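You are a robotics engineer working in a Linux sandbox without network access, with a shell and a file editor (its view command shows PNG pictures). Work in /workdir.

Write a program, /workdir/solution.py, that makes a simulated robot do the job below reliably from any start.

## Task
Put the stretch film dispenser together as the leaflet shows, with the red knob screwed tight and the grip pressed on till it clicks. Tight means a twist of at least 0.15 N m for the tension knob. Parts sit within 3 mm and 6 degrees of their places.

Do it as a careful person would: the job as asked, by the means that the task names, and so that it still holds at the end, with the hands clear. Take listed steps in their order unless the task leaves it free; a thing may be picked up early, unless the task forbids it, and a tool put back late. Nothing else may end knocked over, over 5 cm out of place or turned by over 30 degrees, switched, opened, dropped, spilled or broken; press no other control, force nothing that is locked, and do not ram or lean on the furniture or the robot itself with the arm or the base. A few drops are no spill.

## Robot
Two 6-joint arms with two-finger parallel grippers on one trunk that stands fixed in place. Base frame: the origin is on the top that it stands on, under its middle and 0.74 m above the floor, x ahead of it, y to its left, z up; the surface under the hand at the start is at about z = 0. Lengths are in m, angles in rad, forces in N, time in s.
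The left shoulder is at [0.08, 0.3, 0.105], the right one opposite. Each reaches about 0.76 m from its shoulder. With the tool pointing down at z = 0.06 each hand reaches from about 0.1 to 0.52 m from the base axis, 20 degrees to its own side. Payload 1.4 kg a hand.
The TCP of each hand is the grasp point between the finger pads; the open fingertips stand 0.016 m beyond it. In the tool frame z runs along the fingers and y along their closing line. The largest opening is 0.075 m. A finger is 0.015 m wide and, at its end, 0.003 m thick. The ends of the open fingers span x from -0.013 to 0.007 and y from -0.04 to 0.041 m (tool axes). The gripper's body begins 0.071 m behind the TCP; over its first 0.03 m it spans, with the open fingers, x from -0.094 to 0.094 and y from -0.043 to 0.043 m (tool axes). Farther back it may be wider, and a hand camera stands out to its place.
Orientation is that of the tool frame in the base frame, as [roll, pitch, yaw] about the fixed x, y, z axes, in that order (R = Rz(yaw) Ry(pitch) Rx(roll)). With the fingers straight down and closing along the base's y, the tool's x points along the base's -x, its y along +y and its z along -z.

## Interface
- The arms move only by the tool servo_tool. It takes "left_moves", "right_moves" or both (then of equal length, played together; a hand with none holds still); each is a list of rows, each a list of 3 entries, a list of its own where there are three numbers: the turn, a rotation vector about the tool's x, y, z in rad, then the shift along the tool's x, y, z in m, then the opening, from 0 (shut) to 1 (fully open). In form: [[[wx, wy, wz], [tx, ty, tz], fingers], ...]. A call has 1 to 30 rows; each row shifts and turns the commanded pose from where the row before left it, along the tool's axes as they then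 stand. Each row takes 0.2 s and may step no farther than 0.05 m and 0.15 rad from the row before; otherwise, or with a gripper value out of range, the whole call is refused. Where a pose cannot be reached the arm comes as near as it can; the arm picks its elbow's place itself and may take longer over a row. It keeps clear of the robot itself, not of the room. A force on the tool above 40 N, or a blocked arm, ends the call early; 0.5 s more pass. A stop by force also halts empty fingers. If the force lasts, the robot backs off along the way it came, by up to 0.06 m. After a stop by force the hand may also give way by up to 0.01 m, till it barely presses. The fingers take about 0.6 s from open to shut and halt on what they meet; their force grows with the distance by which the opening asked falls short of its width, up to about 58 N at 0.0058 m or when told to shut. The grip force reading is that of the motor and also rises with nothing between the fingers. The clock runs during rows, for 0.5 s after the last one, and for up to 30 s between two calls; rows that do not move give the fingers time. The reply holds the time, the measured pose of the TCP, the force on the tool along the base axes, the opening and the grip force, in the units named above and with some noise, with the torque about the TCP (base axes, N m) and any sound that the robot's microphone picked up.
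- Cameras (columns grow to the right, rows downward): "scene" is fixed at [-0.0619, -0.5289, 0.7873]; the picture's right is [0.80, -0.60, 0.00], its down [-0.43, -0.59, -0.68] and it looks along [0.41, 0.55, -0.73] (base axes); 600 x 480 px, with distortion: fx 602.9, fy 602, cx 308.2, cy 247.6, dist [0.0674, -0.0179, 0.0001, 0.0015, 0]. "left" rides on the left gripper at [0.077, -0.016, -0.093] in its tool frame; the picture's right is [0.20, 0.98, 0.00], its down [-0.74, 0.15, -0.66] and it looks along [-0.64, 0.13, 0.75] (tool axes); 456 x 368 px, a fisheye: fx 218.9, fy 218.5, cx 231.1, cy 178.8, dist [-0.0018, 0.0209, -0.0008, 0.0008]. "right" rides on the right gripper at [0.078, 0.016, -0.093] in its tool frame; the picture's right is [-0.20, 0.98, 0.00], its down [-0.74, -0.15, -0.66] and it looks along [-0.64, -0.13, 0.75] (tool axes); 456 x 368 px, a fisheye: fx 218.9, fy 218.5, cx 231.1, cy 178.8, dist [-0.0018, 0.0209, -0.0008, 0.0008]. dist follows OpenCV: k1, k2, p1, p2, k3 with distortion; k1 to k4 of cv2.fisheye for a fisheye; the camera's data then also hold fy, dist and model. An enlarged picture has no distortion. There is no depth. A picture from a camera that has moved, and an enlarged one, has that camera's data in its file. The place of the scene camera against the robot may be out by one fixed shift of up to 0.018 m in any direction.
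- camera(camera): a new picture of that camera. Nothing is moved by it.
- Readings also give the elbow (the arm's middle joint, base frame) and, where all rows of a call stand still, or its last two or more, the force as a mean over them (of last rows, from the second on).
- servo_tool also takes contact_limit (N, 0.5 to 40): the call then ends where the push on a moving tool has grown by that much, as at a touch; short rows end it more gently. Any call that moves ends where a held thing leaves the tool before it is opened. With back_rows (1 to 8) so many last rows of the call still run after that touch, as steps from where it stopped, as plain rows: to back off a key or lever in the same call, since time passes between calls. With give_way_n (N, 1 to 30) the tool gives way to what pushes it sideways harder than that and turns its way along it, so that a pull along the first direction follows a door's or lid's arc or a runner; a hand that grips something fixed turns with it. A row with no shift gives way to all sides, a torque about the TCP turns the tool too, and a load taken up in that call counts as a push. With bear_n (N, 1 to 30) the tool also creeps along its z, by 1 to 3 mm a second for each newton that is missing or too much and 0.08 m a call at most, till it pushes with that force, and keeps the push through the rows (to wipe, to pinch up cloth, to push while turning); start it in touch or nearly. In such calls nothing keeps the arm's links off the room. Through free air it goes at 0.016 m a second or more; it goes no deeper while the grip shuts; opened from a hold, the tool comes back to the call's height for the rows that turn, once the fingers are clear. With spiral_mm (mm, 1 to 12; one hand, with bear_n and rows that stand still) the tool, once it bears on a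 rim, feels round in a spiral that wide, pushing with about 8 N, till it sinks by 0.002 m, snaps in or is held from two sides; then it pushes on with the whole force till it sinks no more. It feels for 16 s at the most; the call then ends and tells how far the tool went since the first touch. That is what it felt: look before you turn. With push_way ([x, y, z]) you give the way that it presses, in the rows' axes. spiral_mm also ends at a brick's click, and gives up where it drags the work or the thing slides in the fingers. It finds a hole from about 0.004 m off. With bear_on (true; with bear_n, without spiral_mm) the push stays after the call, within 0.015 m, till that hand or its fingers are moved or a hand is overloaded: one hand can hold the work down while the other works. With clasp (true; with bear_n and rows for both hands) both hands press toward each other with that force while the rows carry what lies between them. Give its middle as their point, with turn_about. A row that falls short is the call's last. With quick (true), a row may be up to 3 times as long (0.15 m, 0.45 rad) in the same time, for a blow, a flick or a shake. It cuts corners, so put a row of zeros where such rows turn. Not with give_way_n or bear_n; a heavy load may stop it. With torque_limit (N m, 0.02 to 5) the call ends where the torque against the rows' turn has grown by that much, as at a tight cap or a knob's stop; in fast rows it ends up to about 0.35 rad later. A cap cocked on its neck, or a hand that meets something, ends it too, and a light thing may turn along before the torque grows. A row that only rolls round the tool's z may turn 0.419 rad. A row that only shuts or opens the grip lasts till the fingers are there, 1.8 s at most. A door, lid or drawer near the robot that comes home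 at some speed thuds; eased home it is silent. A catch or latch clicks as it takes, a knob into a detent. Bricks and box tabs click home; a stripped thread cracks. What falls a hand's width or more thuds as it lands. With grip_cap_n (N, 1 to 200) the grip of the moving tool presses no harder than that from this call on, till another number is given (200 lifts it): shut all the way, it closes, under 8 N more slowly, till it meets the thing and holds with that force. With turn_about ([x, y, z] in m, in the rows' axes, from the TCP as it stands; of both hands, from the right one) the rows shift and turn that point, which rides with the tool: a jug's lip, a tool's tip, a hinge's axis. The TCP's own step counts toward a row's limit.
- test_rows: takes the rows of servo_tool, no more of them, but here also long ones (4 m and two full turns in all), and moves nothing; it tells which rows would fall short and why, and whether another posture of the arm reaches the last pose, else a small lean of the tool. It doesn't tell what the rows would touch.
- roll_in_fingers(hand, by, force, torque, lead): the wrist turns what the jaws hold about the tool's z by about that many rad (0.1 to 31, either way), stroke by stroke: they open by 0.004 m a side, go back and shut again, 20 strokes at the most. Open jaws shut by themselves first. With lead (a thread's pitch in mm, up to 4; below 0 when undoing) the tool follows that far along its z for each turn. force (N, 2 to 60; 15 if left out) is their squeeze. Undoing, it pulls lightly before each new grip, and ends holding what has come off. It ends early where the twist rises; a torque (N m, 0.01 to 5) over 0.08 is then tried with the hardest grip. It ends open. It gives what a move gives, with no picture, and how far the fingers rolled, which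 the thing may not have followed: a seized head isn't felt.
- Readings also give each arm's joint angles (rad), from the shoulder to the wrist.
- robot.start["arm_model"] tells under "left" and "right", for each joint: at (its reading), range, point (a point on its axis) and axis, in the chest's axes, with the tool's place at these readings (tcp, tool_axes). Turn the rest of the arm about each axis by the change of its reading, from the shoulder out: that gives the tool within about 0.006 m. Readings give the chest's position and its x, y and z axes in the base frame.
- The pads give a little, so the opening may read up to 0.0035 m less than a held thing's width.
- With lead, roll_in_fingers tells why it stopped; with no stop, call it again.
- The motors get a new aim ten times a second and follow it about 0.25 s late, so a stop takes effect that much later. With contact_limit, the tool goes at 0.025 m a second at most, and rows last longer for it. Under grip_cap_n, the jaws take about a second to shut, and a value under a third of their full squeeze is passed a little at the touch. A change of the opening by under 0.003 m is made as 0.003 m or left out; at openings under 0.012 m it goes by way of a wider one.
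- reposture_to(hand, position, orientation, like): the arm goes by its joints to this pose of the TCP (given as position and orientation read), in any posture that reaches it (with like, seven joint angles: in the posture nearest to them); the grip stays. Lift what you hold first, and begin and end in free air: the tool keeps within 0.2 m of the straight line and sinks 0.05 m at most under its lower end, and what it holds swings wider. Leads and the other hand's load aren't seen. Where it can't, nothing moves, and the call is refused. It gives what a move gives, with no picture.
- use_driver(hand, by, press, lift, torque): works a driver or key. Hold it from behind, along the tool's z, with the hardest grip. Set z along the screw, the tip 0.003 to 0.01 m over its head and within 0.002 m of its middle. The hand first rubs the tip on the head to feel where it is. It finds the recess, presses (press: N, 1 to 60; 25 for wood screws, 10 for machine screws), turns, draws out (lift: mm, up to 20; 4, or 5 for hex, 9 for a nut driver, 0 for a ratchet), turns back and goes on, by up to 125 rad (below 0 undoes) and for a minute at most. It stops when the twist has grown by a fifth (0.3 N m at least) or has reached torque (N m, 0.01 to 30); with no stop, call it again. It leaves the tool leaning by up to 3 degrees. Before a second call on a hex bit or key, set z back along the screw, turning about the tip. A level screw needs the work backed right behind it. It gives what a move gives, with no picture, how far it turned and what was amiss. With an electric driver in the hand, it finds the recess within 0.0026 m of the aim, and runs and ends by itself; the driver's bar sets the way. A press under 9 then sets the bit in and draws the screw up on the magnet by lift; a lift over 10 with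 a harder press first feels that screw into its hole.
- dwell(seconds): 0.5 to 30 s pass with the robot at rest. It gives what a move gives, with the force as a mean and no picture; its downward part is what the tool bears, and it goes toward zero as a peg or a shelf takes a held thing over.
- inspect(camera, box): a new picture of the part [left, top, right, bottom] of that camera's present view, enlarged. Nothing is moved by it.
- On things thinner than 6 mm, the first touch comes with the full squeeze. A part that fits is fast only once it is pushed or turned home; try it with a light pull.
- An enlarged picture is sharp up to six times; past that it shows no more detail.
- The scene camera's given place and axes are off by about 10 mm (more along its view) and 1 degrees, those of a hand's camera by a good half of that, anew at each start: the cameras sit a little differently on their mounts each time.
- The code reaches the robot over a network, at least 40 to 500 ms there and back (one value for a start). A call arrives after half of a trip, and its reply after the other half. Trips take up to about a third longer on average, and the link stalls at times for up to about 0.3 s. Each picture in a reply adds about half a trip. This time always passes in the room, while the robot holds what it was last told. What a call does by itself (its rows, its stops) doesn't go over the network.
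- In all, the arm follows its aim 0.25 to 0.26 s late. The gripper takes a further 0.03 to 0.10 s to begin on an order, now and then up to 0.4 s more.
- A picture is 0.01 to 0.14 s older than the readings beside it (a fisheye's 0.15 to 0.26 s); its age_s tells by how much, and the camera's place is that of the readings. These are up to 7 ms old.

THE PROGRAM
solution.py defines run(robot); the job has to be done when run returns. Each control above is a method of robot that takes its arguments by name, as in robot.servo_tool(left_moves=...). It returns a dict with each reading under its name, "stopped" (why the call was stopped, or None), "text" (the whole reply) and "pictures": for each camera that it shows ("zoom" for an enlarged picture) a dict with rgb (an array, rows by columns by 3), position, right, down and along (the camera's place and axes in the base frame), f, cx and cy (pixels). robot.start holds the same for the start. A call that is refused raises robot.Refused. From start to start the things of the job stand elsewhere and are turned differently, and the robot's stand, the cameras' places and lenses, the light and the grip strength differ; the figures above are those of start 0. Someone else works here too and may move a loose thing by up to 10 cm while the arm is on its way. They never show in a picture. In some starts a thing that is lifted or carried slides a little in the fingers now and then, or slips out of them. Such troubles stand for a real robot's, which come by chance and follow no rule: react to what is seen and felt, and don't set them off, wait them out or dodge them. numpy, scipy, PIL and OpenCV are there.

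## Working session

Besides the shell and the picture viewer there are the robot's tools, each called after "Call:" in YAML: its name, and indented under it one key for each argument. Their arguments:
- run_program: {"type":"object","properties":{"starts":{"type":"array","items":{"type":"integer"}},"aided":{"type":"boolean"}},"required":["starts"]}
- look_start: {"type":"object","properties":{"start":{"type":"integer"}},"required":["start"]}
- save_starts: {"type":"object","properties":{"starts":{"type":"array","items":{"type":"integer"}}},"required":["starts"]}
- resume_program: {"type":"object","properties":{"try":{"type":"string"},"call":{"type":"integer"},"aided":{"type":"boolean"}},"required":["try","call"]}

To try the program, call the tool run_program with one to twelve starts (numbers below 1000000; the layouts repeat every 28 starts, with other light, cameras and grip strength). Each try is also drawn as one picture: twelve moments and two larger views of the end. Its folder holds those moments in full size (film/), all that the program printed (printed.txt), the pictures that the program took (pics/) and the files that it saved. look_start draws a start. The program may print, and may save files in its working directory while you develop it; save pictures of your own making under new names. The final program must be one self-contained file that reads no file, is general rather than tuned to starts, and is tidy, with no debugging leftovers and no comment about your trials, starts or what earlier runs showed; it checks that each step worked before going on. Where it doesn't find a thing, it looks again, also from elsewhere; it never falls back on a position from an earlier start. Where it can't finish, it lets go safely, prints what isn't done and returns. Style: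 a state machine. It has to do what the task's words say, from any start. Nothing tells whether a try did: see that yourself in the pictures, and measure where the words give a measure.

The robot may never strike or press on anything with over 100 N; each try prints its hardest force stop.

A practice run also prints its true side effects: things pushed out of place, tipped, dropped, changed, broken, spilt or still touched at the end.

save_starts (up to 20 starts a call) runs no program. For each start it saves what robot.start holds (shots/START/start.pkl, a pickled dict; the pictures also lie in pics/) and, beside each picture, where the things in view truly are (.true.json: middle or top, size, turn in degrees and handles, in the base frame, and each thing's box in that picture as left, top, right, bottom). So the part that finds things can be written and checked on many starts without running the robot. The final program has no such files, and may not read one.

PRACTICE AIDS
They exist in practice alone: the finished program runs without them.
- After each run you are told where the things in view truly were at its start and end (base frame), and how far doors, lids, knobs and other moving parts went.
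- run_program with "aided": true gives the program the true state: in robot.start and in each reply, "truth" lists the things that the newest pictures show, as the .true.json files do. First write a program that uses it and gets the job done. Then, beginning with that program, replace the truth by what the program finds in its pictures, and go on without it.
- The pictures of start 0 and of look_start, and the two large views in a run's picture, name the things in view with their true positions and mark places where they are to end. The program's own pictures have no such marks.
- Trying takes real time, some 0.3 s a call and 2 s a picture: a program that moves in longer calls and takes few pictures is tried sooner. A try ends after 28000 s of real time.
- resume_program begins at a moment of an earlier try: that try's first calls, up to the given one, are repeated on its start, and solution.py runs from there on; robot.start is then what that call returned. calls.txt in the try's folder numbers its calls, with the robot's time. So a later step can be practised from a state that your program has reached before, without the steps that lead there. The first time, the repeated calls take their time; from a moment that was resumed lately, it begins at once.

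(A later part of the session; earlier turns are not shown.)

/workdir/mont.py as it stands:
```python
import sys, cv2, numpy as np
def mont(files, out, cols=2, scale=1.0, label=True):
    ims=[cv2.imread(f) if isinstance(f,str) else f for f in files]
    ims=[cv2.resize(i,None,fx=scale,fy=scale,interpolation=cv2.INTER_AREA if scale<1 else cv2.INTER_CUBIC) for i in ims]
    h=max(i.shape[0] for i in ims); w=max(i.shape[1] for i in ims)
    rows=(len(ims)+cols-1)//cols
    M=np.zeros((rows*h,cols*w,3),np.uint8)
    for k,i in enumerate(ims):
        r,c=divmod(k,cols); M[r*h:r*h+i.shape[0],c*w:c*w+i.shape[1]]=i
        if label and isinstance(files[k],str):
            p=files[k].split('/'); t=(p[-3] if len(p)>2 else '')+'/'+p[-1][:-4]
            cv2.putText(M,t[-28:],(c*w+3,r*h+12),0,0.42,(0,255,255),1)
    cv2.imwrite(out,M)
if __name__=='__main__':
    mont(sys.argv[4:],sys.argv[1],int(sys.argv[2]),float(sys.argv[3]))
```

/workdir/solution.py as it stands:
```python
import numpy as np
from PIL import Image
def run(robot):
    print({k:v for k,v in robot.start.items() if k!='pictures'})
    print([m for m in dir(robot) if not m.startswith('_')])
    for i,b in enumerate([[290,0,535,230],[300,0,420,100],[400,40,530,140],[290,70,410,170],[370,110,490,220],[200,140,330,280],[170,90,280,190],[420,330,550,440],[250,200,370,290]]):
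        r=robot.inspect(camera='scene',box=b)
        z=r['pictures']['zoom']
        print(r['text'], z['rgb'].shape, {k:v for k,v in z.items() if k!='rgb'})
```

```bash
cd /workdir; ls shots/1/pics; python3 mont.py v/a.png 3 0.9 shots/{1,2,3,4,5,6,7,8,9}/pics/000_scene.png; cat > tr.py <<'EOF'
import json,glob,sys
def truth(s):
    T={}
    for f in glob.glob(f'shots/{s}/pics/*.true.json'):
        for t in json.load(open(f))['things']: T[t['name']]=t
    return T
if __name__=='__main__':
  for n in ['dispenser frame','brake disc','black core plug','stretch film roll','orange core plug','thrust collar','tension knob','rubber grip','grey work board','leaflet']:
    print(n)
    for s in range(20):
        t=truth(s).get(n)
        print('  ',s,None if t is None else (t['centre'],t['size'],t['yaw'],t['tilt']))
EOF
python3 tr.py
```

```text
000_left.json
000_left.png
000_left.true.json
000_right.json
000_right.png
000_right.true.json
000_scene.json
000_scene.png
000_scene.true.json
dispenser frame
   0 ([0.325, 0.115, 0.09], [0.17, 0.08, 0.156], -180.0, 0)
   1 ([0.325, 0.115, 0.09], [0.17, 0.08, 0.156], -180.0, 0)
   2 ([0.325, 0.115, 0.09], [0.17, 0.08, 0.156], -180.0, 0)
   3 ([0.325, 0.115, 0.09], [0.17, 0.08, 0.156], -180.0, 0)
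   4 ([0.325, 0.115, 0.09], [0.17, 0.08, 0.156], -180.0, 0)
   5 ([0.325, 0.115, 0.09], [0.17, 0.08, 0.156], -180.0, 0)
   6 ([0.325, 0.165, 0.09], [0.17, 0.08, 0.156], -180.0, 0)
   7 ([0.325, 0.065, 0.09], [0.17, 0.08, 0.156], -180.0, 0)
   8 ([0.325, 0.215, 0.09], [0.17, 0.08, 0.156], -180.0, 0)
   9 ([0.325, 0.115, 0.09], [0.17, 0.08, 0.156], -180.0, 0)
   10 ([0.325, 0.115, 0.09], [0.17, 0.08, 0.156], 180.0, 0)
   11 ([0.325, 0.065, 0.09], [0.17, 0.08, 0.156], -180.0, 0)
   12 ([0.325, 0.115, 0.09], [0.17, 0.08, 0.156], -180.0, 0)
   13 ([0.325, 0.215, 0.09], [0.17, 0.08, 0.156], -180.0, 0)
   14 ([0.325, 0.115, 0.09], [0.17, 0.08, 0.156], -180.0, 0)
   15 ([0.325, 0.115, 0.09], [0.17, 0.08, 0.156], -180.0, 0)
   16 ([0.325, 0.065, 0.09], [0.17, 0.08, 0.156], -180.0, 0)
   17 ([0.325, 0.115, 0.09], [0.17, 0.08, 0.156], -180.0, 0)
   18 ([0.325, 0.115, 0.09], [0.17, 0.08, 0.156], -180.0, 0)
   19 ([0.325, 0.115, 0.09], [0.17, 0.08, 0.156], -180.0, 0)
brake disc
   0 ([0.428, 0.012, 0.017], [0.044, 0.044, 0.009], 66.0, 0)
   1 ([0.448, 0.207, 0.017], [0.044, 0.044, 0.009], -178.0, 0)
   2 ([0.305, 0.25, 0.017], [0.044, 0.044, 0.009], -90.0, 0)
   3 ([0.377, 0.196, 0.017], [0.044, 0.044, 0.009], 172.0, 0)
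   4 ([0.405, 0.035, 0.017], [0.044, 0.044, 0.009], -71.0, 0)
   5 ([0.443, -0.049, 0.017], [0.044, 0.044, 0.009], -60.0, 0)
   6 ([0.453, 0.205, 0.017], [0.044, 0.044, 0.009], 83.0, 0)
   7 ([0.305, 0.2, 0.017], [0.044, 0.044, 0.009], -90.0, 0)
   8 ([0.413, 0.074, 0.017], [0.044, 0.044, 0.009], 141.0, 0)
   9 ([0.437, -0.029, 0.017], [0.044, 0.044, 0.009], -92.0, 0)
   10 ([0.433, 0.203, 0.017], [0.044, 0.044, 0.009], -75.0, 0)
   11 ([0.305, 0.2, 0.017], [0.044, 0.044, 0.009], -90.0, 0)
   12 ([0.459, 0.012, 0.017], [0.044, 0.044, 0.009], 174.0, 0)
   13 ([0.405, 0.096, 0.017], [0.044, 0.044, 0.009], 47.0, 0)
   14 ([0.305, 0.25, 0.017], [0.044, 0.044, 0.009], -90.0, 0)
   15 ([0.419, 0.202, 0.017], [0.044, 0.044, 0.009], -177.0, 0)
   16 ([0.382, 0.164, 0.017], [0.044, 0.044, 0.009], -111.0, 0)
   17 ([0.46, 0.131, 0.017], [0.044, 0.044, 0.009], 95.0, 0)
   18 ([0.454, 0.128, 0.017], [0.044, 0.044, 0.009], -18.0, 0)
   19 ([0.305, 0.25, 0.017], [0.044, 0.044, 0.009], -90.0, 0)
black core plug
   0 ([0.325, 0.35, 0.026], [0.058, 0.058, 0.027], -90.0, 0)
   1 ([0.381, 0.43, 0.026], [0.058, 0.058, 0.027], -124.0, 0)
   2 ([0.325, 0.35, 0.026], [0.058, 0.058, 0.027], -90.0, 0)
   3 ([0.37, 0.416, 0.026], [0.058, 0.058, 0.027], 169.0, 0)
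   4 ([0.325, 0.35, 0.026], [0.058, 0.058, 0.027], -90.0, 0)
   5 ([0.369, 0.392, 0.026], [0.058, 0.058, 0.027], -171.0, 0)
   6 ([0.373, 0.425, 0.026], [0.058, 0.058, 0.027], -117.0, 0)
   7 ([0.425, 0.353, 0.026], [0.058, 0.058, 0.027], 103.0, 0)
   8 ([0.388, 0.493, 0.026], [0.058, 0.058, 0.027], -75.0, 0)
   9 ([0.325, 0.35, 0.026], [0.058, 0.058, 0.027], -90.0, 0)
   10 ([0.398, 0.4, 0.026], [0.058, 0.058, 0.027], 45.0, 0)
   11 ([0.397, 0.371, 0.026], [0.058, 0.058, 0.027], 155.0, 0)
   12 ([0.325, 0.35, 0.026], [0.058, 0.058, 0.027], -90.0, 0)
   13 ([0.325, 0.45, 0.026], [0.058, 0.058, 0.027], -90.0, 0)
   14 ([0.325, 0.35, 0.026], [0.058, 0.058, 0.027], -90.0, 0)
   15 ([0.381, 0.421, 0.026], [0.058, 0.058, 0.027], 126.0, 0)
   16 ([0.325, 0.3, 0.026], [0.058, 0.058, 0.027], -90.0, 0)
   17 ([0.415, 0.367, 0.026], [0.058, 0.058, 0.027], -1.0, 0)
   18 ([0.39, 0.392, 0.026], [0.058, 0.058, 0.027], 2.0, 0)
   19 ([0.388, 0.371, 0.026], [0.058, 0.058, 0.027], -104.0, 0)
stretch film roll
   0 ([0.42, 0.303, 0.062], [0.056, 0.056, 0.1], 77.0, 0)
   1 ([0.425, 0.32, 0.062], [0.056, 0.056, 0.1], 7.0, 0)
   2 ([0.407, 0.324, 0.062], [0.056, 0.056, 0.1], 111.0, 0)
   3 ([0.404, 0.308, 0.062], [0.056, 0.056, 0.1], 161.0, 0)
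   4 ([0.443, 0.316, 0.062], [0.056, 0.056, 0.1], 26.0, 0)
   5 ([0.44, 0.288, 0.062], [0.056, 0.056, 0.1], 167.0, 0)
   6 ([0.442, 0.335, 0.062], [0.056, 0.056, 0.1], -123.0, 0)
   7 ([0.402, 0.247, 0.062], [0.056, 0.056, 0.1], 158.0, 0)
   8 ([0.369, 0.415, 0.062], [0.056, 0.056, 0.1], 180.0, 0)
   9 ([0.41, 0.411, 0.062], [0.056, 0.056, 0.1], 141.0, 0)
   10 ([0.419, 0.306, 0.062], [0.056, 0.056, 0.1], -90.0, 0)
   11 ([0.415, 0.268, 0.062], [0.056, 0.056, 0.1], -90.0, 0)
   12 ([0.439, 0.303, 0.062], [0.056, 0.056, 0.1], 65.0, 0)
   13 ([0.441, 0.404, 0.062], [0.056, 0.056, 0.1], -154.0, 0)
   14 ([0.41, 0.343, 0.062], [0.056, 0.056, 0.1], 110.0, 0)
   15 ([0.415, 0.275, 0.062], [0.056, 0.056, 0.1], -90.0, 0)
   16 ([0.407, 0.299, 0.062], [0.056, 0.056, 0.1], 160.0, 0)
   17 ([0.437, 0.281, 0.062], [0.056, 0.056, 0.1], -109.0, 0)
   18 ([0.421, 0.293, 0.062], [0.056, 0.056, 0.1], 100.0, 0)
   19 ([0.415, 0.275, 0.062], [0.056, 0.056, 0.1], -90.0, 0)
orange core plug
   0 ([0.46, -0.35, 0.027], [0.056, 0.056, 0.029], -67.0, 0)
   1 ([0.459, -0.227, 0.027], [0.056, 0.056, 0.029], 0.0, 0)
   2 ([0.429, -0.313, 0.027], [0.056, 0.056, 0.029], 120.0, 0)
   3 ([0.455, -0.195, 0.027], [0.056, 0.056, 0.029], -23.0, 0)
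   4 ([0.449, -0.182, 0.027], [0.056, 0.056, 0.029], -132.0, 0)
   5 ([0.421, -0.285, 0.027], [0.056, 0.056, 0.029], -78.0, 0)
   6 ([0.433, -0.319, 0.027], [0.056, 0.056, 0.029], 161.0, 0)
   7 ([0.381, -0.412, 0.027], [0.056, 0.056, 0.029], -98.0, 0)
   8 ([0.446, -0.097, 0.027], [0.056, 0.056, 0.029], -105.0, 0)
   9 ([0.422, -0.352, 0.027], [0.056, 0.056, 0.029], -144.0, 0)
   10 ([0.303, -0.256, 0.027], [0.056, 0.056, 0.029], 7.0, 0)
   11 ([0.453, -0.273, 0.027], [0.056, 0.056, 0.029], -23.0, 0)
   12 ([0.324, -0.209, 0.027], [0.056, 0.056, 0.029], -160.0, 0)
   13 ([0.328, -0.149, 0.027], [0.056, 0.056, 0.029], 14.0, 0)
   14 ([0.434, -0.265, 0.027], [0.056, 0.056, 0.029], -133.0, 0)
   15 ([0.357, -0.27, 0.027], [0.056, 0.056, 0.029], 74.0, 0)
   16 ([0.374, -0.414, 0.027], [0.056, 0.056, 0.029], -70.0, 0)
   17 ([0.446, -0.349, 0.027], [0.056, 0.056, 0.029], 79.0, 0)
   18 ([0.446, -0.186, 0.027], [0.056, 0.056, 0.029], -135.0, 0)
   19 ([0.371, -0.178, 0.027], [0.056, 0.056, 0.029], -176.0, 0)
thrust collar
   0 ([0.298, 0.036, 0.017], [0.03, 0.03, 0.009], -39.0, 0)
   1 ([0.461, -0.022, 0.017], [0.03, 0.03, 0.009], -99.0, 0)
   2 ([0.444, 0.025, 0.017], [0.03, 0.03, 0.009], 176.0, 0)
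   3 ([0.384, 0.021, 0.017], [0.03, 0.03, 0.009], 50.0, 0)
   4 ([0.339, 0.014, 0.017], [0.03, 0.03, 0.009], -127.0, 0)
   5 ([0.355, 0.018, 0.017], [0.03, 0.03, 0.009], -39.0, 0)
   6 ([0.404, 0.01, 0.017], [0.03, 0.03, 0.009], 111.0, 0)
   7 ([0.456, -0.178, 0.017], [0.03, 0.03, 0.009], -113.0, 0)
   8 ([0.45, -0.022, 0.017], [0.03, 0.03, 0.009], 115.0, 0)
   9 ([0.368, 0.017, 0.017], [0.03, 0.03, 0.009], 31.0, 0)
   10 ([0.431, -0.1, 0.017], [0.03, 0.03, 0.009], -117.0, 0)
   11 ([0.448, 0.075, 0.017], [0.03, 0.03, 0.009], 33.0, 0)
   12 ([0.342, 0.004, 0.017], [0.03, 0.03, 0.009], -150.0, 0)
   13 ([0.322, 0.011, 0.017], [0.03, 0.03, 0.009], -98.0, 0)
   14 ([0.296, 0.035, 0.017], [0.03, 0.03, 0.009], 69.0, 0)
   15 ([0.32, 0.003, 0.017], [0.03, 0.03, 0.009], -112.0, 0)
   16 ([0.468, 0.086, 0.017], [0.03, 0.03, 0.009], -61.0, 0)
   17 ([0.463, -0.049, 0.017], [0.03, 0.03, 0.009], 77.0, 0)
   18 ([0.426, 0.042, 0.017], [0.03, 0.03, 0.009], -111.0, 0)
   19 ([0.433, -0.022, 0.017], [0.03, 0.03, 0.009], 139.0, 0)
tension knob
   0 ([0.411, -0.182, 0.025], [0.043, 0.037, 0.025], -159.0, 0)
   1 ([0.295, -0.28, 0.025], [0.043, 0.037, 0.025], 61.0, 0)
   2 ([0.337, -0.356, 0.025], [0.043, 0.037, 0.025], -52.0, 0)
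   3 ([0.3, -0.23, 0.025], [0.043, 0.037, 0.025], 77.0, 0)
   4 ([0.42, -0.331, 0.025], [0.043, 0.037, 0.025], -180.0, 0)
   5 ([0.453, -0.206, 0.025], [0.043, 0.037, 0.025], 154.0, 0)
   6 ([0.468, -0.15, 0.025], [0.043, 0.037, 0.025], -23.0, 0)
   7 ([0.395, -0.254, 0.025], [0.043, 0.037, 0.025], 18.0, 0)
   8 ([0.393, -0.265, 0.025], [0.043, 0.037, 0.025], 89.0, 0)
   9 ([0.29, -0.259, 0.025], [0.043, 0.037, 0.025], 40.0, 0)
   10 ([0.359, -0.361, 0.025], [0.043, 0.037, 0.025], 162.0, 0)
   11 ([0.363, -0.245, 0.025], [0.043, 0.037, 0.025], 177.0, 0)
   12 ([0.314, -0.349, 0.025], [0.043, 0.037, 0.025], 165.0, 0)
   13 ([0.416, -0.27, 0.025], [0.043, 0.037, 0.025], 0.0, 0)
   14 ([0.298, -0.326, 0.025], [0.043, 0.037, 0.025], -48.0, 0)
   15 ([0.39, -0.358, 0.025], [0.043, 0.037, 0.025], -146.0, 0)
   16 ([0.426, -0.227, 0.025], [0.043, 0.037, 0.025], 26.0, 0)
   17 ([0.372, -0.18, 0.025], [0.043, 0.037, 0.025], 52.0, 0)
   18 ([0.369, -0.179, 0.025], [0.043, 0.037, 0.025], 12.0, 0)
   19 ([0.293, -0.223, 0.025], [0.043, 0.037, 0.025], 106.0, 0)
rubber grip
   0 ([0.361, -0.325, 0.029], [0.036, 0.036, 0.11], -114.0, 91)
   1 ([0.445, -0.493, 0.017], [0.036, 0.036, 0.11], -94.0, 91)
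   2 ([0.322, -0.19, 0.029], [0.036, 0.036, 0.11], 50.0, 91)
   3 ([0.382, -0.256, 0.029], [0.036, 0.036, 0.11], 5.0, 91)
   4 ([0.312, -0.291, 0.029], [0.036, 0.036, 0.11], 15.0, 91)
   5 ([0.3, -0.328, 0.029], [0.036, 0.036, 0.11], -45.0, 91)
   6 ([0.402, -0.161, 0.029], [0.036, 0.036, 0.11], 56.0, 91)
   7 ([0.394, -0.334, 0.029], [0.036, 0.036, 0.11], 126.0, 91)
   8 ([0.303, -0.253, 0.029], [0.036, 0.036, 0.11], -1.0, 91)
   9 ([0.366, -0.208, 0.029], [0.036, 0.036, 0.11], 60.0, 91)
   10 ([0.442, -0.316, 0.029], [0.036, 0.036, 0.11], -139.0, 91)
   11 ([0.403, -0.367, 0.029], [0.036, 0.036, 0.11], -133.0, 91)
   12 ([0.438, -0.376, 0.027], [0.036, 0.036, 0.11], -28.0, 89)
   13 ([0.397, -0.2, 0.029], [0.036, 0.036, 0.11], 11.0, 91)
   14 ([0.346, -0.252, 0.029], [0.036, 0.036, 0.11], 88.0, 91)
   15 ([0.457, -0.256, 0.029], [0.036, 0.036, 0.11], -122.0, 91)
   16 ([0.328, -0.303, 0.029], [0.036, 0.036, 0.11], 46.0, 91)
   17 ([0.361, -0.335, 0.029], [0.036, 0.036, 0.11], -151.0, 91)
   18 ([0.385, -0.324, 0.029], [0.036, 0.036, 0.11], -34.0, 91)
   19 ([0.403, -0.369, 0.028], [0.036, 0.036, 0.11], 149.0, 93)
grey work board
   0 ([0.325, 0.05, 0.009], [0.86, 0.34, 0.017], -90.0, 0)
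   1 ([0.325, 0.05, 0.009], [0.86, 0.34, 0.017], -90.0, 0)
   2 ([0.325, 0.05, 0.009], [0.86, 0.34, 0.017], -90.0, 0)
   3 ([0.325, 0.05, 0.009], [0.86, 0.34, 0.017], -90.0, 0)
   4 ([0.325, 0.05, 0.009], [0.86, 0.34, 0.017], -90.0, 0)
   5 ([0.325, 0.05, 0.009], [0.86, 0.34, 0.017], -90.0, 0)
   6 ([0.325, 0.1, 0.009], [0.86, 0.34, 0.017], -90.0, 0)
   7 ([0.325, 0.0, 0.009], [0.86, 0.34, 0.017], -90.0, 0)
   8 ([0.325, 0.15, 0.009], [0.86, 0.34, 0.017], -90.0, 0)
   9 ([0.325, 0.05, 0.009], [0.86, 0.34, 0.017], -90.0, 0)
   10 ([0.325, 0.05, 0.009], [0.86, 0.34, 0.017], -90.0, 0)
   11 ([0.325, 0.0, 0.009], [0.86, 0.34, 0.017], -90.0, 0)
   12 ([0.325, 0.05, 0.009], [0.86, 0.34, 0.017], -90.0, 0)
   13 ([0.325, 0.15, 0.009], [0.86, 0.34, 0.017], -90.0, 0)
   14 ([0.325, 0.05, 0.009], [0.86, 0.34, 0.017], -90.0, 0)
   15 ([0.325, 0.05, 0.009], [0.86, 0.34, 0.017], -90.0, 0)
   16 ([0.325, 0.0, 0.009], [0.86, 0.34, 0.017], -90.0, 0)
   17 ([0.325, 0.05, 0.009], [0.86, 0.34, 0.017], -90.0, 0)
   18 ([0.325, 0.05, 0.009], [0.86, 0.34, 0.017], -90.0, 0)
   19 ([0.325, 0.05, 0.009], [0.86, 0.34, 0.017], -90.0, 0)
leaflet
   0 ([0.599, 0.08, 0.133], [0.42, 0.193, 0.265], -90.0, 0)
   1 ([0.599, 0.08, 0.133], [0.42, 0.193, 0.265], -90.0, 0)
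   2 ([0.599, 0.08, 0.133], [0.42, 0.193, 0.265], -90.0, 0)
   3 ([0.599, 0.075, 0.133], [0.42, 0.193, 0.265], -90.0, 0)
   4 ([0.599, 0.08, 0.133], [0.42, 0.193, 0.265], -90.0, 0)
   5 ([0.599, 0.08, 0.133], [0.42, 0.193, 0.265], -90.0, 0)
   6 ([0.599, 0.13, 0.133], [0.42, 0.193, 0.265], -90.0, 0)
   7 ([0.599, 0.03, 0.133], [0.42, 0.193, 0.265], -90.0, 0)
   8 None
   9 ([0.599, 0.08, 0.133], [0.42, 0.193, 0.265], -90.0, 0)
   10 ([0.599, 0.08, 0.133], [0.42, 0.193, 0.265], -90.0, 0)
   11 ([0.599, 0.03, 0.133], [0.42, 0.193, 0.265], -90.0, 0)
   12 ([0.599, 0.08, 0.133], [0.42, 0.193, 0.265], -90.0, 0)
   13 None
   14 ([0.599, 0.08, 0.133], [0.42, 0.193, 0.265], -90.0, 0)
   15 ([0.599, 0.08, 0.133], [0.42, 0.193, 0.265], -90.0, 0)
   16 ([0.599, 0.03, 0.133], [0.42, 0.193, 0.265], -90.0, 0)
   17 ([0.599, 0.08, 0.133], [0.42, 0.193, 0.265], -90.0, 0)
   18 ([0.599, 0.08, 0.133], [0.42, 0.193, 0.265], -90.0, 0)
   19 ([0.599, 0.08, 0.133], [0.42, 0.193, 0.265], -90.0, 0)
```

View /workdir/v/a.png

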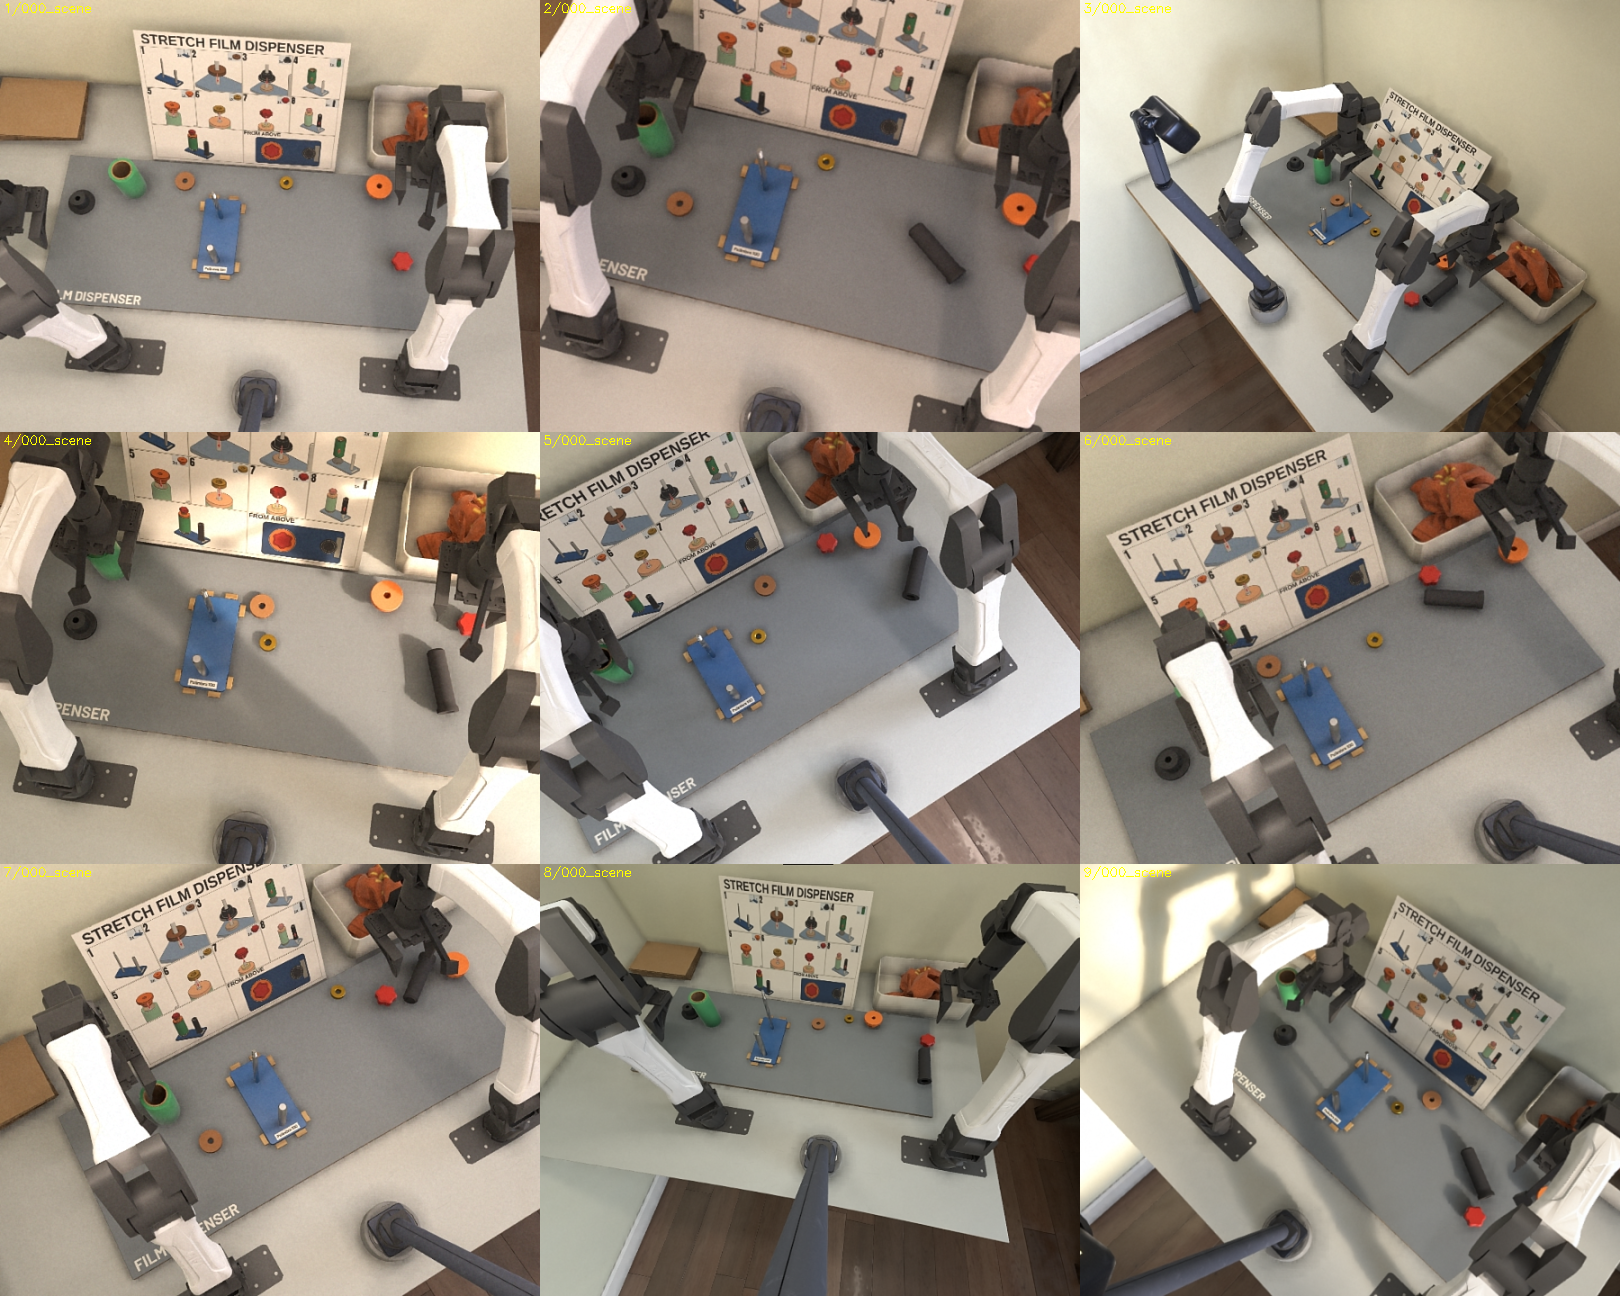

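```bash
cd /workdir; cat > lib0.py <<'EOF'
import numpy as np, pickle
from scipy.spatial.transform import Rotation as Rot
np.set_printoptions(precision=4,suppress=True,linewidth=160)
def rpy(o): return Rot.from_euler('xyz',o).as_matrix()
def tool_R(yaw,tilt):
    return Rot.from_euler('z',yaw).as_matrix()@Rot.from_euler('y',-tilt).as_matrix()@np.diag([-1.,1,-1])
LOG=[]
class Arm:
    def __init__(s,robot,side):
        s.robot=robot; s.side=side; s.r=robot.start
        s.p=np.array(s.r[side+'_position']); s.R=rpy(s.r[side+'_orientation']); s.g=1.0
    def rows(s,p,R,step=0.03,turn=0.12,still=0):
        dp=np.array(p)-s.p; w=Rot.from_matrix(s.R.T@R).as_rotvec()
        n=max(1,int(np.ceil(max(np.linalg.norm(dp)/step,np.linalg.norm(w)/turn))))
        rows=[]; Rc=s.R.copy()
        for i in range(n):
            rows.append([list(w/n),list(Rc.T@dp/n),s.g]); Rc=Rc@Rot.from_rotvec(w/n).as_matrix()
        return rows+[[[0,0,0],[0,0,0],s.g]]*still
    def go(s,p,R=None,step=0.03,turn=0.12,still=0,verbose=True,**kw):
        R=s.R if R is None else R
        rows=s.rows(p,R,step,turn,still)
        for i in range(0,len(rows),30):
            s.r=s.robot.servo_tool(**{s.side+'_moves':rows[i:i+30]},**kw)
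        s.p=np.array(p,float); s.R=R
        pm=np.array(s.r[s.side+'_position']); Rm=rpy(s.r[s.side+'_orientation'])
        LOG.append(dict(side=s.side,p=s.p.copy(),R=R.copy(),r={k:v for k,v in s.r.items() if k!='pictures'}))
        if verbose: print(s.side,'t',s.r['clock'],'cmd',s.p,'err mm',np.round((pm-s.p)*1e3,1),'deg',np.round(np.degrees(Rot.from_matrix(Rm@R.T).as_rotvec()),1),'q',s.r[s.side+'_joint angles'],'F',s.r[s.side+'_wrist_force'],s.r['stopped'],list(s.r.get('pictures',{})))
        return s.r
EOF
cat lib0.py > solution.py; cat >> solution.py <<'EOF'
def run(robot):
    L=Arm(robot,'left'); R=Arm(robot,'right')
    print(L.go(L.p,still=2)['text'])
    L.go(L.p+[0,0,0.03])
    L.go([0.40,0.30,0.22],tool_R(0,0.35))
    L.go(L.p,still=3)
    for d in ([1,0,0],[0,1,0],[0,0,1]):
        for k in (2,2,2,2,-2,-2,-2,-2,-2,-2,4):
            L.go(L.p+np.array(d)*k*1e-3)
    print(robot.test_rows(left_moves=L.rows([0.375,0.115,0.19],tool_R(-0.53,0),1,3))['text'])
    print(robot.test_rows(left_moves=L.rows([0.375,0.115,0.19],tool_R(-0.53,0.3),1,3))['text'])
    R.go([0.38,-0.25,0.22],tool_R(0.5,0.35))
    L.go([0.33,0.15,0.26],tool_R(0,0.45))
    R.go([0.36,-0.05,0.25],tool_R(1.3,0.8))
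    for c in ('scene','left','right'): robot.camera(camera=c)
    robot.inspect(camera='right',box=[130,100,330,260])
    robot.inspect(camera='scene',box=[130,0,380,200])
    L.go([0.33,0.15,0.26],tool_R(-1.2,0.45))
    for c in ('scene','left','right'): robot.camera(camera=c)
    robot.inspect(camera='right',box=[130,100,330,260])
    robot.inspect(camera='scene',box=[130,0,380,200])
    L.g=0
    print(L.go(L.p)['text'])
    for c in ('scene','left','right'): robot.camera(camera=c)
    robot.inspect(camera='right',box=[130,100,330,260])
    r=robot.inspect(camera='left',box=[130,100,330,260])
    print(r['text'],{k:v for k,v in r['pictures']['zoom'].items() if k!='rgb'}, list(r))
    pickle.dump(LOG,open('log.pkl','wb'))
EOF
```

```text
(no output)
```

Call:
run_program:
  starts: [0]
  aided: true

```text
start 0: the program ran to its end; ended at 51 s after 59 calls; force stops 0; side effects: none; picture: runs/004_start0/film.png
truly, at the start (base frame, m): brake disc middle [0.428, 0.012, 0.017], turned 66.0 degrees; black core plug middle [0.325, 0.35, 0.026], turned -90.0 degrees; stretch film roll middle [0.42, 0.303, 0.062], turned 77.0 degrees; orange core plug middle [0.46, -0.35, 0.027], turned -67.0 degrees; thrust collar middle [0.298, 0.036, 0.017], turned -39.0 degrees; tension knob middle [0.411, -0.182, 0.025], turned -159.0 degrees; rubber grip middle [0.361, -0.325, 0.029], turned -114.0 degrees; dispenser frame middle [0.325, 0.115, 0.09], turned -180.0 degrees; orange t-shirt middle [0.597, -0.347, 0.04], its own corners (two of the hem, then the upper outer ends) [[0.553, -0.354, 0.006], [0.598, -0.355, 0.005], [0.652, -0.425, 0.005], [0.584, -0.237, 0.005]], the middle of its top edge [0.644, -0.332, 0.006], 19% lying open; white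 clothes tub middle [0.599, -0.34, 0.038], turned -90.0 degrees; grey work board middle [0.325, 0.05, 0.009], turned -90.0 degrees; leaflet middle [0.599, 0.08, 0.133], turned -90.0 degrees; bundle of card pads middle [0.606, 0.57, 0.014], turned -87.0 degrees
truly, at the end (base frame, m): brake disc middle [0.428, 0.012, 0.017], turned 66.0 degrees; black core plug middle [0.325, 0.35, 0.026], turned -90.0 degrees; stretch film roll middle [0.42, 0.303, 0.062], turned 77.0 degrees; orange core plug middle [0.46, -0.35, 0.027], turned -67.0 degrees; thrust collar middle [0.298, 0.036, 0.017], turned -39.0 degrees; tension knob middle [0.411, -0.182, 0.025], turned -159.0 degrees; rubber grip middle [0.361, -0.325, 0.029], turned -114.0 degrees; dispenser frame middle [0.325, 0.115, 0.09], turned -180.0 degrees; grey work board middle [0.325, 0.05, 0.009], turned -90.0 degrees; leaflet middle [0.599, 0.08, 0.133], turned -90.0 degrees; orange t-shirt middle [0.597, -0.347, 0.04], its own corners (two of the hem, then the upper outer ends) [[0.553, -0.354, 0.006], [0.598, -0.355, 0.005], [0.652, -0.425, 0.005], [0.584, -0.237, 0.005]], the middle of its top edge [0.644, -0.332, 0.006], 19% lying open; white clothes tub middle [0.599, -0.34, 0.038], turned -90.0 degrees
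0, 1.276, 1.353, 1.569, 0.002] F [1.3, -0.3, 0.8] None []
left t 35.3 cmd [0.4  0.3  0.22] err mm [-1.  -1.6 -1.2] deg [-0.1  0.1 -0.1] q [0.003, 0.169, 0.0, 1.258, 1.365, 1.569, 0.002] F [-2.5, 0.4, -3.2] None []
left hand would fall short: row 1 (row 1: joint 4 at its end (1 is at the shoulder); short by 0.095 m and 0.332 rad; no clear posture reaches the last pose from here; it does with the tool turned by [0.07, -0.262, 0.0] rad about the base axes)
every row is in reach
right t 37.7 cmd [ 0.38 -0.25  0.22] err mm [-0.4 -1.6 -2. ] deg [-0.3  0.7 -0.6] q [0.134, 0.126, 0.0, 1.309, 1.391, 1.454, -0.337] F [2.4, 0.2, 1.2] None []
left t 39.6 cmd [0.33 0.15 0.26] err mm [-0.4 -0.5  0.2] deg [-0.2  0.  -0.3] q [0.564, 0.058, 0.0, 1.216, 1.477, 1.801, 0.515] F [-0.1, 0.7, -0.9] None []
right t 41.9 cmd [ 0.36 -0.05  0.25] err mm [-0.6 -1.9 -0.4] deg [-0.2  0.1 -0.5] q [0.536, 0.075, 0.0, 1.377, 1.051, 1.059, -0.581] F [0.7, 0.0, 0.8] None []
left t 46.3 cmd [0.33 0.15 0.26] err mm [-0.3 -1.5 -0.9] deg [-0.  -0.2  0.1] q [0.44, 0.087, 0.0, 1.183, 1.531, 1.267, -0.707] F [2.2, -0.4, 3.0] None []
left t 49.1 cmd [0.33 0.15 0.26] err mm [ 0.3 -0.8 -1.2] deg [ 0.1 -0.3 -0. ] q [0.438, 0.089, 0.0, 1.183, 1.531, 1.269, -0.712] F [0.6, 0.1, -0.9] None []
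clock: 49.1
left_position: [0.3303, 0.1492, 0.2588]
left_orientation: [3.136, 0.45, 1.939]
left_wrist_force: [0.6, 0.1, -0.9]
left_mean force: [-0.35, 0.07, -0.57]
left_ft_torque: [0.01, -0.01, 0.02]
left_grip_width: 0.0
left_grasp_force: 30.1
left_joint angles: [0.438, 0.089, 0.0, 1.183, 1.531, 1.269, -0.712]
left_elbow: [0.0991, 0.2821, 0.3679]
right_position: [0.3595, -0.0518, 0.2498]
right_orientation: [-3.141, 0.796, -1.85]
right_wrist_force: [-0.4, -0.9, -0.7]
right_mean force: [-0.57, -0.36, -0.32]
right_ft_torque: [-0.02, 0.03, -0.04]
right_grip_width: 0.075
right_grasp_force: 0.1
right_joint angles: [0.536, 0.075, 0.0, 1.377, 1.051, 1.059, -0.583]
right_elbow: [0.094, -0.2801, 0.3679]
left joints allow a turn about the tool's z of: [1.222, 0.0]
chest position: [0.0, 0.0001, 0.105]
chest axes: [[1.0, 0.0, 0.0], [0.0, 1.0, 0.0], [0.0, 0.0, 1.0]]
2.02 times; it has an f, cx and cy of its own {'position': array([0.2754, 0.2458, 0.3086]), 'right': array([ 0.8464,  0.5259, -0.0841]), 'down': array([ 0.2771, -0.2999,  0.9128]), 'along': array([ 0.4548, -0.7959, -0.3997]), 'f': 441.1, 'cx': 230.7, 'cy': 224.7, 'age_s': 0.237} ['stopped', 'text', '2.02 times; it has an f, cx and cy of its own', 'truth', 'pictures']
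```

```bash
cd /workdir; cat runs/002_start0/printed.txt; ls runs/002_start0/ runs/002_start0/pics | grep -v json | tr '\n' ' '
```

```text
cat: runs/002_start0/printed.txt: No such file or directory
ls: cannot access 'runs/002_start0/': No such file or directory
ls: cannot access 'runs/002_start0/pics': No such file or directory
```

```bash
cd /workdir; sed -n 1,60p runs/004_start0/printed.txt | cut -c1-170; ls runs/004_start0/ runs/004_start0/pics | grep -v json | tr '\n' ' '; P=runs/004_start0/pics; python3 mont.py v/a.png 3 1 $(ls $P/*.png | grep -v 000_ | head -9)
```

```text
left t 1.2 cmd [0.398  0.2968 0.1076] err mm [ 0.1 -0.2  0. ] deg [-0.  -0.  -0.1] q [0.007, 0.449, 0.0, 1.346, 1.367, 1.567, 0.007] F [0.1, 0.2, 0.8] None []
clock: 1.2
left_position: [0.3981, 0.2966, 0.1076]
left_orientation: [-3.138, -0.019, 3.142]
left_wrist_force: [0.1, 0.2, 0.8]
left_mean force: [-0.16, -0.15, -0.04]
left_ft_torque: [0.01, -0.01, -0.02]
left_grip_width: 0.075
left_grasp_force: 0.0
left_joint angles: [0.007, 0.449, 0.0, 1.346, 1.367, 1.567, 0.007]
left_elbow: [0.1951, 0.2988, 0.343]
right_position: [0.3983, -0.2964, 0.1167]
right_orientation: [3.135, -0.035, -3.135]
right_wrist_force: [-1.4, 0.4, 0.1]
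right_mean force: [0.21, 0.19, 0.11]
right_ft_torque: [0.01, 0.01, -0.02]
right_grip_width: 0.075
right_grasp_force: 0.1
right_joint angles: [0.007, 0.466, 0.0, 1.288, 1.422, 1.564, 0.0]
right_elbow: [0.199, -0.2991, 0.3411]
left joints allow a turn about the tool's z of: [2.094, -2.094]
chest position: [0.0, 0.0001, 0.105]
chest axes: [[1.0, 0.0, 0.0], [0.0, 1.0, 0.0], [0.0, 0.0, 1.0]]
left t 2.2 cmd [0.398  0.2968 0.1376] err mm [-0.9 -1.3  0.3] deg [-0.  -0.3 -0.2] q [0.01, 0.449, 0.0, 1.225, 1.482, 1.567, 0.009] F [-0.3, 0.4, -0.7] None []
left t 3.7 cmd [0.4  0.3  0.22] err mm [ 0.4 -1.2 -2.5] deg [-0.1  0.3 -0. ] q [0.003, 0.178, 0.0, 1.253, 1.368, 1.569, 0.003] F [3.9, -1.5, 3.1] None []
left t 5.2 cmd [0.4  0.3  0.22] err mm [ 0.3 -0.6 -2.8] deg [-0.1  0.5  0.1] q [0.002, 0.178, 0.0, 1.253, 1.368, 1.571, 0.003] F [1.3, -0.2, 0.1] None []
left t 6.1 cmd [0.402 0.3   0.22 ] err mm [-1.2 -0.4 -2. ] deg [-0.1  0.3  0.1] q [0.002, 0.178, 0.0, 1.25, 1.368, 1.571, 0.002] F [-1.3, 0.0, -1.4] None []
left t 7.0 cmd [0.404 0.3   0.22 ] err mm [-0.6 -0.2 -0.1] deg [-0.1 -0.2  0. ] q [0.0, 0.185, 0.0, 1.236, 1.368, 1.571, 0.002] F [-4.3, -0.9, -2.7] None []
left t 7.9 cmd [0.406 0.3   0.22 ] err mm [-0.7 -0.9  0.2] deg [ 0.  -0.3  0. ] q [0.002, 0.192, 0.0, 1.227, 1.37, 1.571, 0.002] F [-1.6, -0.6, -0.4] None []
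left t 8.8 cmd [0.408 0.3   0.22 ] err mm [-0.9 -0.7 -1.1] deg [-0.  -0.2  0.1] q [0.002, 0.201, 0.0, 1.22, 1.368, 1.571, 0.002] F [-0.6, 0.3, -1.0] None []
left t 9.8 cmd [0.406 0.3   0.22 ] err mm [ 1.  -0.6 -0.9] deg [-0.1 -0.2  0.1] q [0.0, 0.201, 0.0, 1.22, 1.368, 1.571, 0.002] F [0.7, 0.2, 0.7] None []
left t 10.7 cmd [0.404 0.3   0.22 ] err mm [ 1.3  0.  -2.3] deg [-0.   0.3  0.1] q [0.0, 0.195, 0.0, 1.23, 1.37, 1.571, 0.002] F [2.0, 0.2, 0.8] None []
left t 11.6 cmd [0.402 0.3   0.22 ] err mm [ 2.2  0.  -1.4] deg [-0.   0.2  0.1] q [0.0, 0.19, 0.0, 1.234, 1.37, 1.571, 0.002] F [1.6, 0.8, 1.6] None []
left t 12.5 cmd [0.4  0.3  0.22] err mm [ 1.  -0.3 -1.4] deg [-0.   0.3 -0. ] q [0.0, 0.18, 0.0, 1.246, 1.37, 1.571, 0.002] F [2.5, -0.1, 1.9] None []
left t 13.4 cmd [0.398 0.3   0.22 ] err mm [ 1.1 -0.3 -1.6] deg [-0.   0.3 -0. ] q [0.0, 0.171, 0.0, 1.257, 1.368, 1.571, 0.002] F [1.3, -0.4, 1.2] None []
left t 14.3 cmd [0.396 0.3   0.22 ] err mm [ 1.9  0.  -0.4] deg [0.  0.1 0.1] q [0.0, 0.164, 0.0, 1.26, 1.368, 1.571, 0.0] F [0.9, 0.6, 0.4] None []
left t 15.2 cmd [0.4  0.3  0.22] err mm [-1.1 -0.1  0.7] deg [ 0.  -0.1 -0. ] q [0.0, 0.166, 0.0, 1.255, 1.368, 1.571, 0.002] F [-2.0, -0.4, -0.6] None []
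left t 16.1 cmd [0.4   0.302 0.22 ] err mm [-0.5 -0.3  1. ] deg [-0.  -0.2  0.1] q [-0.005, 0.168, 0.0, 1.251, 1.368, 1.571, -0.003] F [-1.3, -0.2, -1.8] None []
left t 17.0 cmd [0.4   0.304 0.22 ] err mm [-0.8 -0.5  0.9] deg [ 0.1 -0.2  0.1] q [-0.01, 0.168, 0.0, 1.251, 1.368, 1.569, -0.007] F [-0.4, 0.7, -0.1] None []
left t 17.9 cmd [0.4   0.306 0.22 ] err mm [-0.6 -0.8  0.9] deg [ 0.1 -0.2  0.1] q [-0.016, 0.168, 0.0, 1.251, 1.368, 1.567, -0.012] F [-0.8, 0.3, 0.3] None []
left t 18.8 cmd [0.4   0.308 0.22 ] err mm [-0.7 -0.6  1. ] deg [ 0.1 -0.2  0.1] q [-0.023, 0.168, 0.0, 1.251, 1.368, 1.566, -0.019] F [0.3, -0.2, 1.4] None []
left t 19.7 cmd [0.4   0.306 0.22 ] err mm [-0.6 -0.2  1. ] deg [ 0.1 -0.2 -0.1] q [-0.017, 0.168, 0.0, 1.251, 1.368, 1.567, -0.017] F [0.0, -1.1, 0.1] None []
left t 20.6 cmd [0.4   0.304 0.22 ] err mm [-0.6  1.3  1. ] deg [ 0.1 -0.2 -0. ] q [-0.016, 0.168, 0.0, 1.251, 1.368, 1.567, -0.016] F [-0.6, 0.8, -0.6] None []
left t 21.6 cmd [0.4   0.302 0.22 ] err mm [-0.8  1.6  1. ] deg [-0.  -0.2 -0.1] q [-0.01, 0.168, 0.0, 1.251, 1.368, 1.567, -0.012] F [0.4, 0.6, 0.0] None []
left t 22.6 cmd [0.4  0.3  0.22] err mm [-0.7  0.6  1. ] deg [-0.1 -0.1 -0.1] q [-0.003, 0.169, 0.0, 1.251, 1.368, 1.567, -0.003] F [-0.3, 0.4, 0.4] None []
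left t 23.5 cmd [0.4   0.298 0.22 ] err mm [-0.7  0.2  0.7] deg [-0.2 -0.1 -0.2] q [0.003, 0.169, 0.0, 1.251, 1.368, 1.569, 0.002] F [0.4, 0.3, 1.0] None []
left t 24.4 cmd [0.4   0.296 0.22 ] err mm [-0.6  0.1  0.5] deg [-0.2 -0.1 -0.2] q [0.01, 0.169, 0.0, 1.251, 1.368, 1.569, 0.007] F [1.5, 0.8, 1.6] None []
left t 25.3 cmd [0.4  0.3  0.22] err mm [-0.6 -1.7  0.6] deg [-0.2 -0.1 -0.2] q [0.003, 0.169, 0.0, 1.251, 1.368, 1.569, 0.002] F [0.3, -0.1, 0.7] None []
left t 26.2 cmd [0.4   0.3   0.222] err mm [-1.  -0.5 -0.6] deg [-0.2 -0.2  0. ] q [0.0, 0.171, 0.0, 1.246, 1.374, 1.569, 0.002] F [-0.7, 0.8, -0.8] None []
left t 27.1 cmd [0.4   0.3   0.224] err mm [-0.4 -0.6  0. ] deg [-0.1 -0.3  0.1] q [0.0, 0.173, 0.0, 1.234, 1.381, 1.569, 0.002] F [-1.2, 0.1, -0.5] None []
left t 28.0 cmd [0.4   0.3   0.226] err mm [ 0.  -0.7  0.1] deg [-0.1 -0.3 -0. ] q [0.002, 0.18, 0.0, 1.216, 1.393, 1.569, 0.002] F [-2.5, -0.3, -3.3] None []
left t 28.9 cmd [0.4   0.3   0.228] err mm [ 0.1 -0.5  0.2] deg [-0.1 -0.3  0.1] q [0.0, 0.185, 0.0, 1.201, 1.401, 1.569, 0.002] F [-1.6, 0.1, -1.2] None []
left t 29.9 cmd [0.4   0.3   0.226] err mm [ 0.1 -0.6 -0.3] deg [-0.1 -0.1  0.1] q [0.0, 0.183, 0.0, 1.211, 1.396, 1.569, 0.002] F [0.3, -0.5, 0.8] None []
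left t 30.8 cmd [0.4   0.3   0.224] err mm [-0.4 -0.3 -1.2] deg [-0.2  0.3  0. ] q [0.0, 0.182, 0.0, 1.227, 1.389, 1.569, 0.002] F [-2.0, -1.3, -3.0] None []
left t 31.7 cmd [0.4   0.3   0.222] err mm [ 0.1 -0.6  0.1] deg [-0.1  0.2  0.1] q [0.0, 0.182, 0.0, 1.23, 1.384, 1.569, 0.002] F [1.5, -0.6, 0.5] None []
left t 32.6 cmd [0.4  0.3  0.22] err mm [ 0.3 -0.3 -1. ] deg [-0.2  0.2  0. ] q [0.0, 0.178, 0.0, 1.246, 1.372, 1.569, 0.002] F [2.5, -0.7, 2.8] None []
left t 33.5 cmd [0.4   0.3   0.218] err mm [-0.4 -0.7 -1.1] deg [-0.1  0.2 -0.1] q [0.002, 0.173, 0.0, 1.264, 1.361, 1.569, 0.002] F [0.7, -0.2, 1.2] None []
left t 34.4 cmd [0.4   0.3   0.216] err mm [-0.4 -0.9 -1.2] deg [-0.1  0.2 -0.1] q [0.002, 0.169, 0.0, 1.276, 1.353, 1.569, 0.002] F [1.3, -0.3, 0.8] None []
left t 35.3 cmd [0.4  0.3  0.22] err mm [-1.  -1.6 -1.2] deg [-0.1  0.1 -0.1] q [0.003, 0.169, 0.0, 1.258, 1.365, 1.569, 0.002] F [-2.5, 0.4, -3.2] None []
left hand would fall short: row 1 (row 1: joint 4 at its end (1 is at the shoulder); short by 0.095 m and 0.332 rad; no clear posture reaches the last pose from here; it 
runs/004_start0/: calls.txt film film.png log.pkl pics printed.txt solution.py  runs/004_start0/pics: 000_left.png 000_right.png 000_scene.png 050_scene.png 051_left.png 052_right.png 053_zoom.png 054_zoom.png 056_scene.png 057_left.png 058_right.png 059_zoom.png 060_zoom.png 062_scene.png 063_left.png 064_right.png 065_zoom.png 066_zoom.png 
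```

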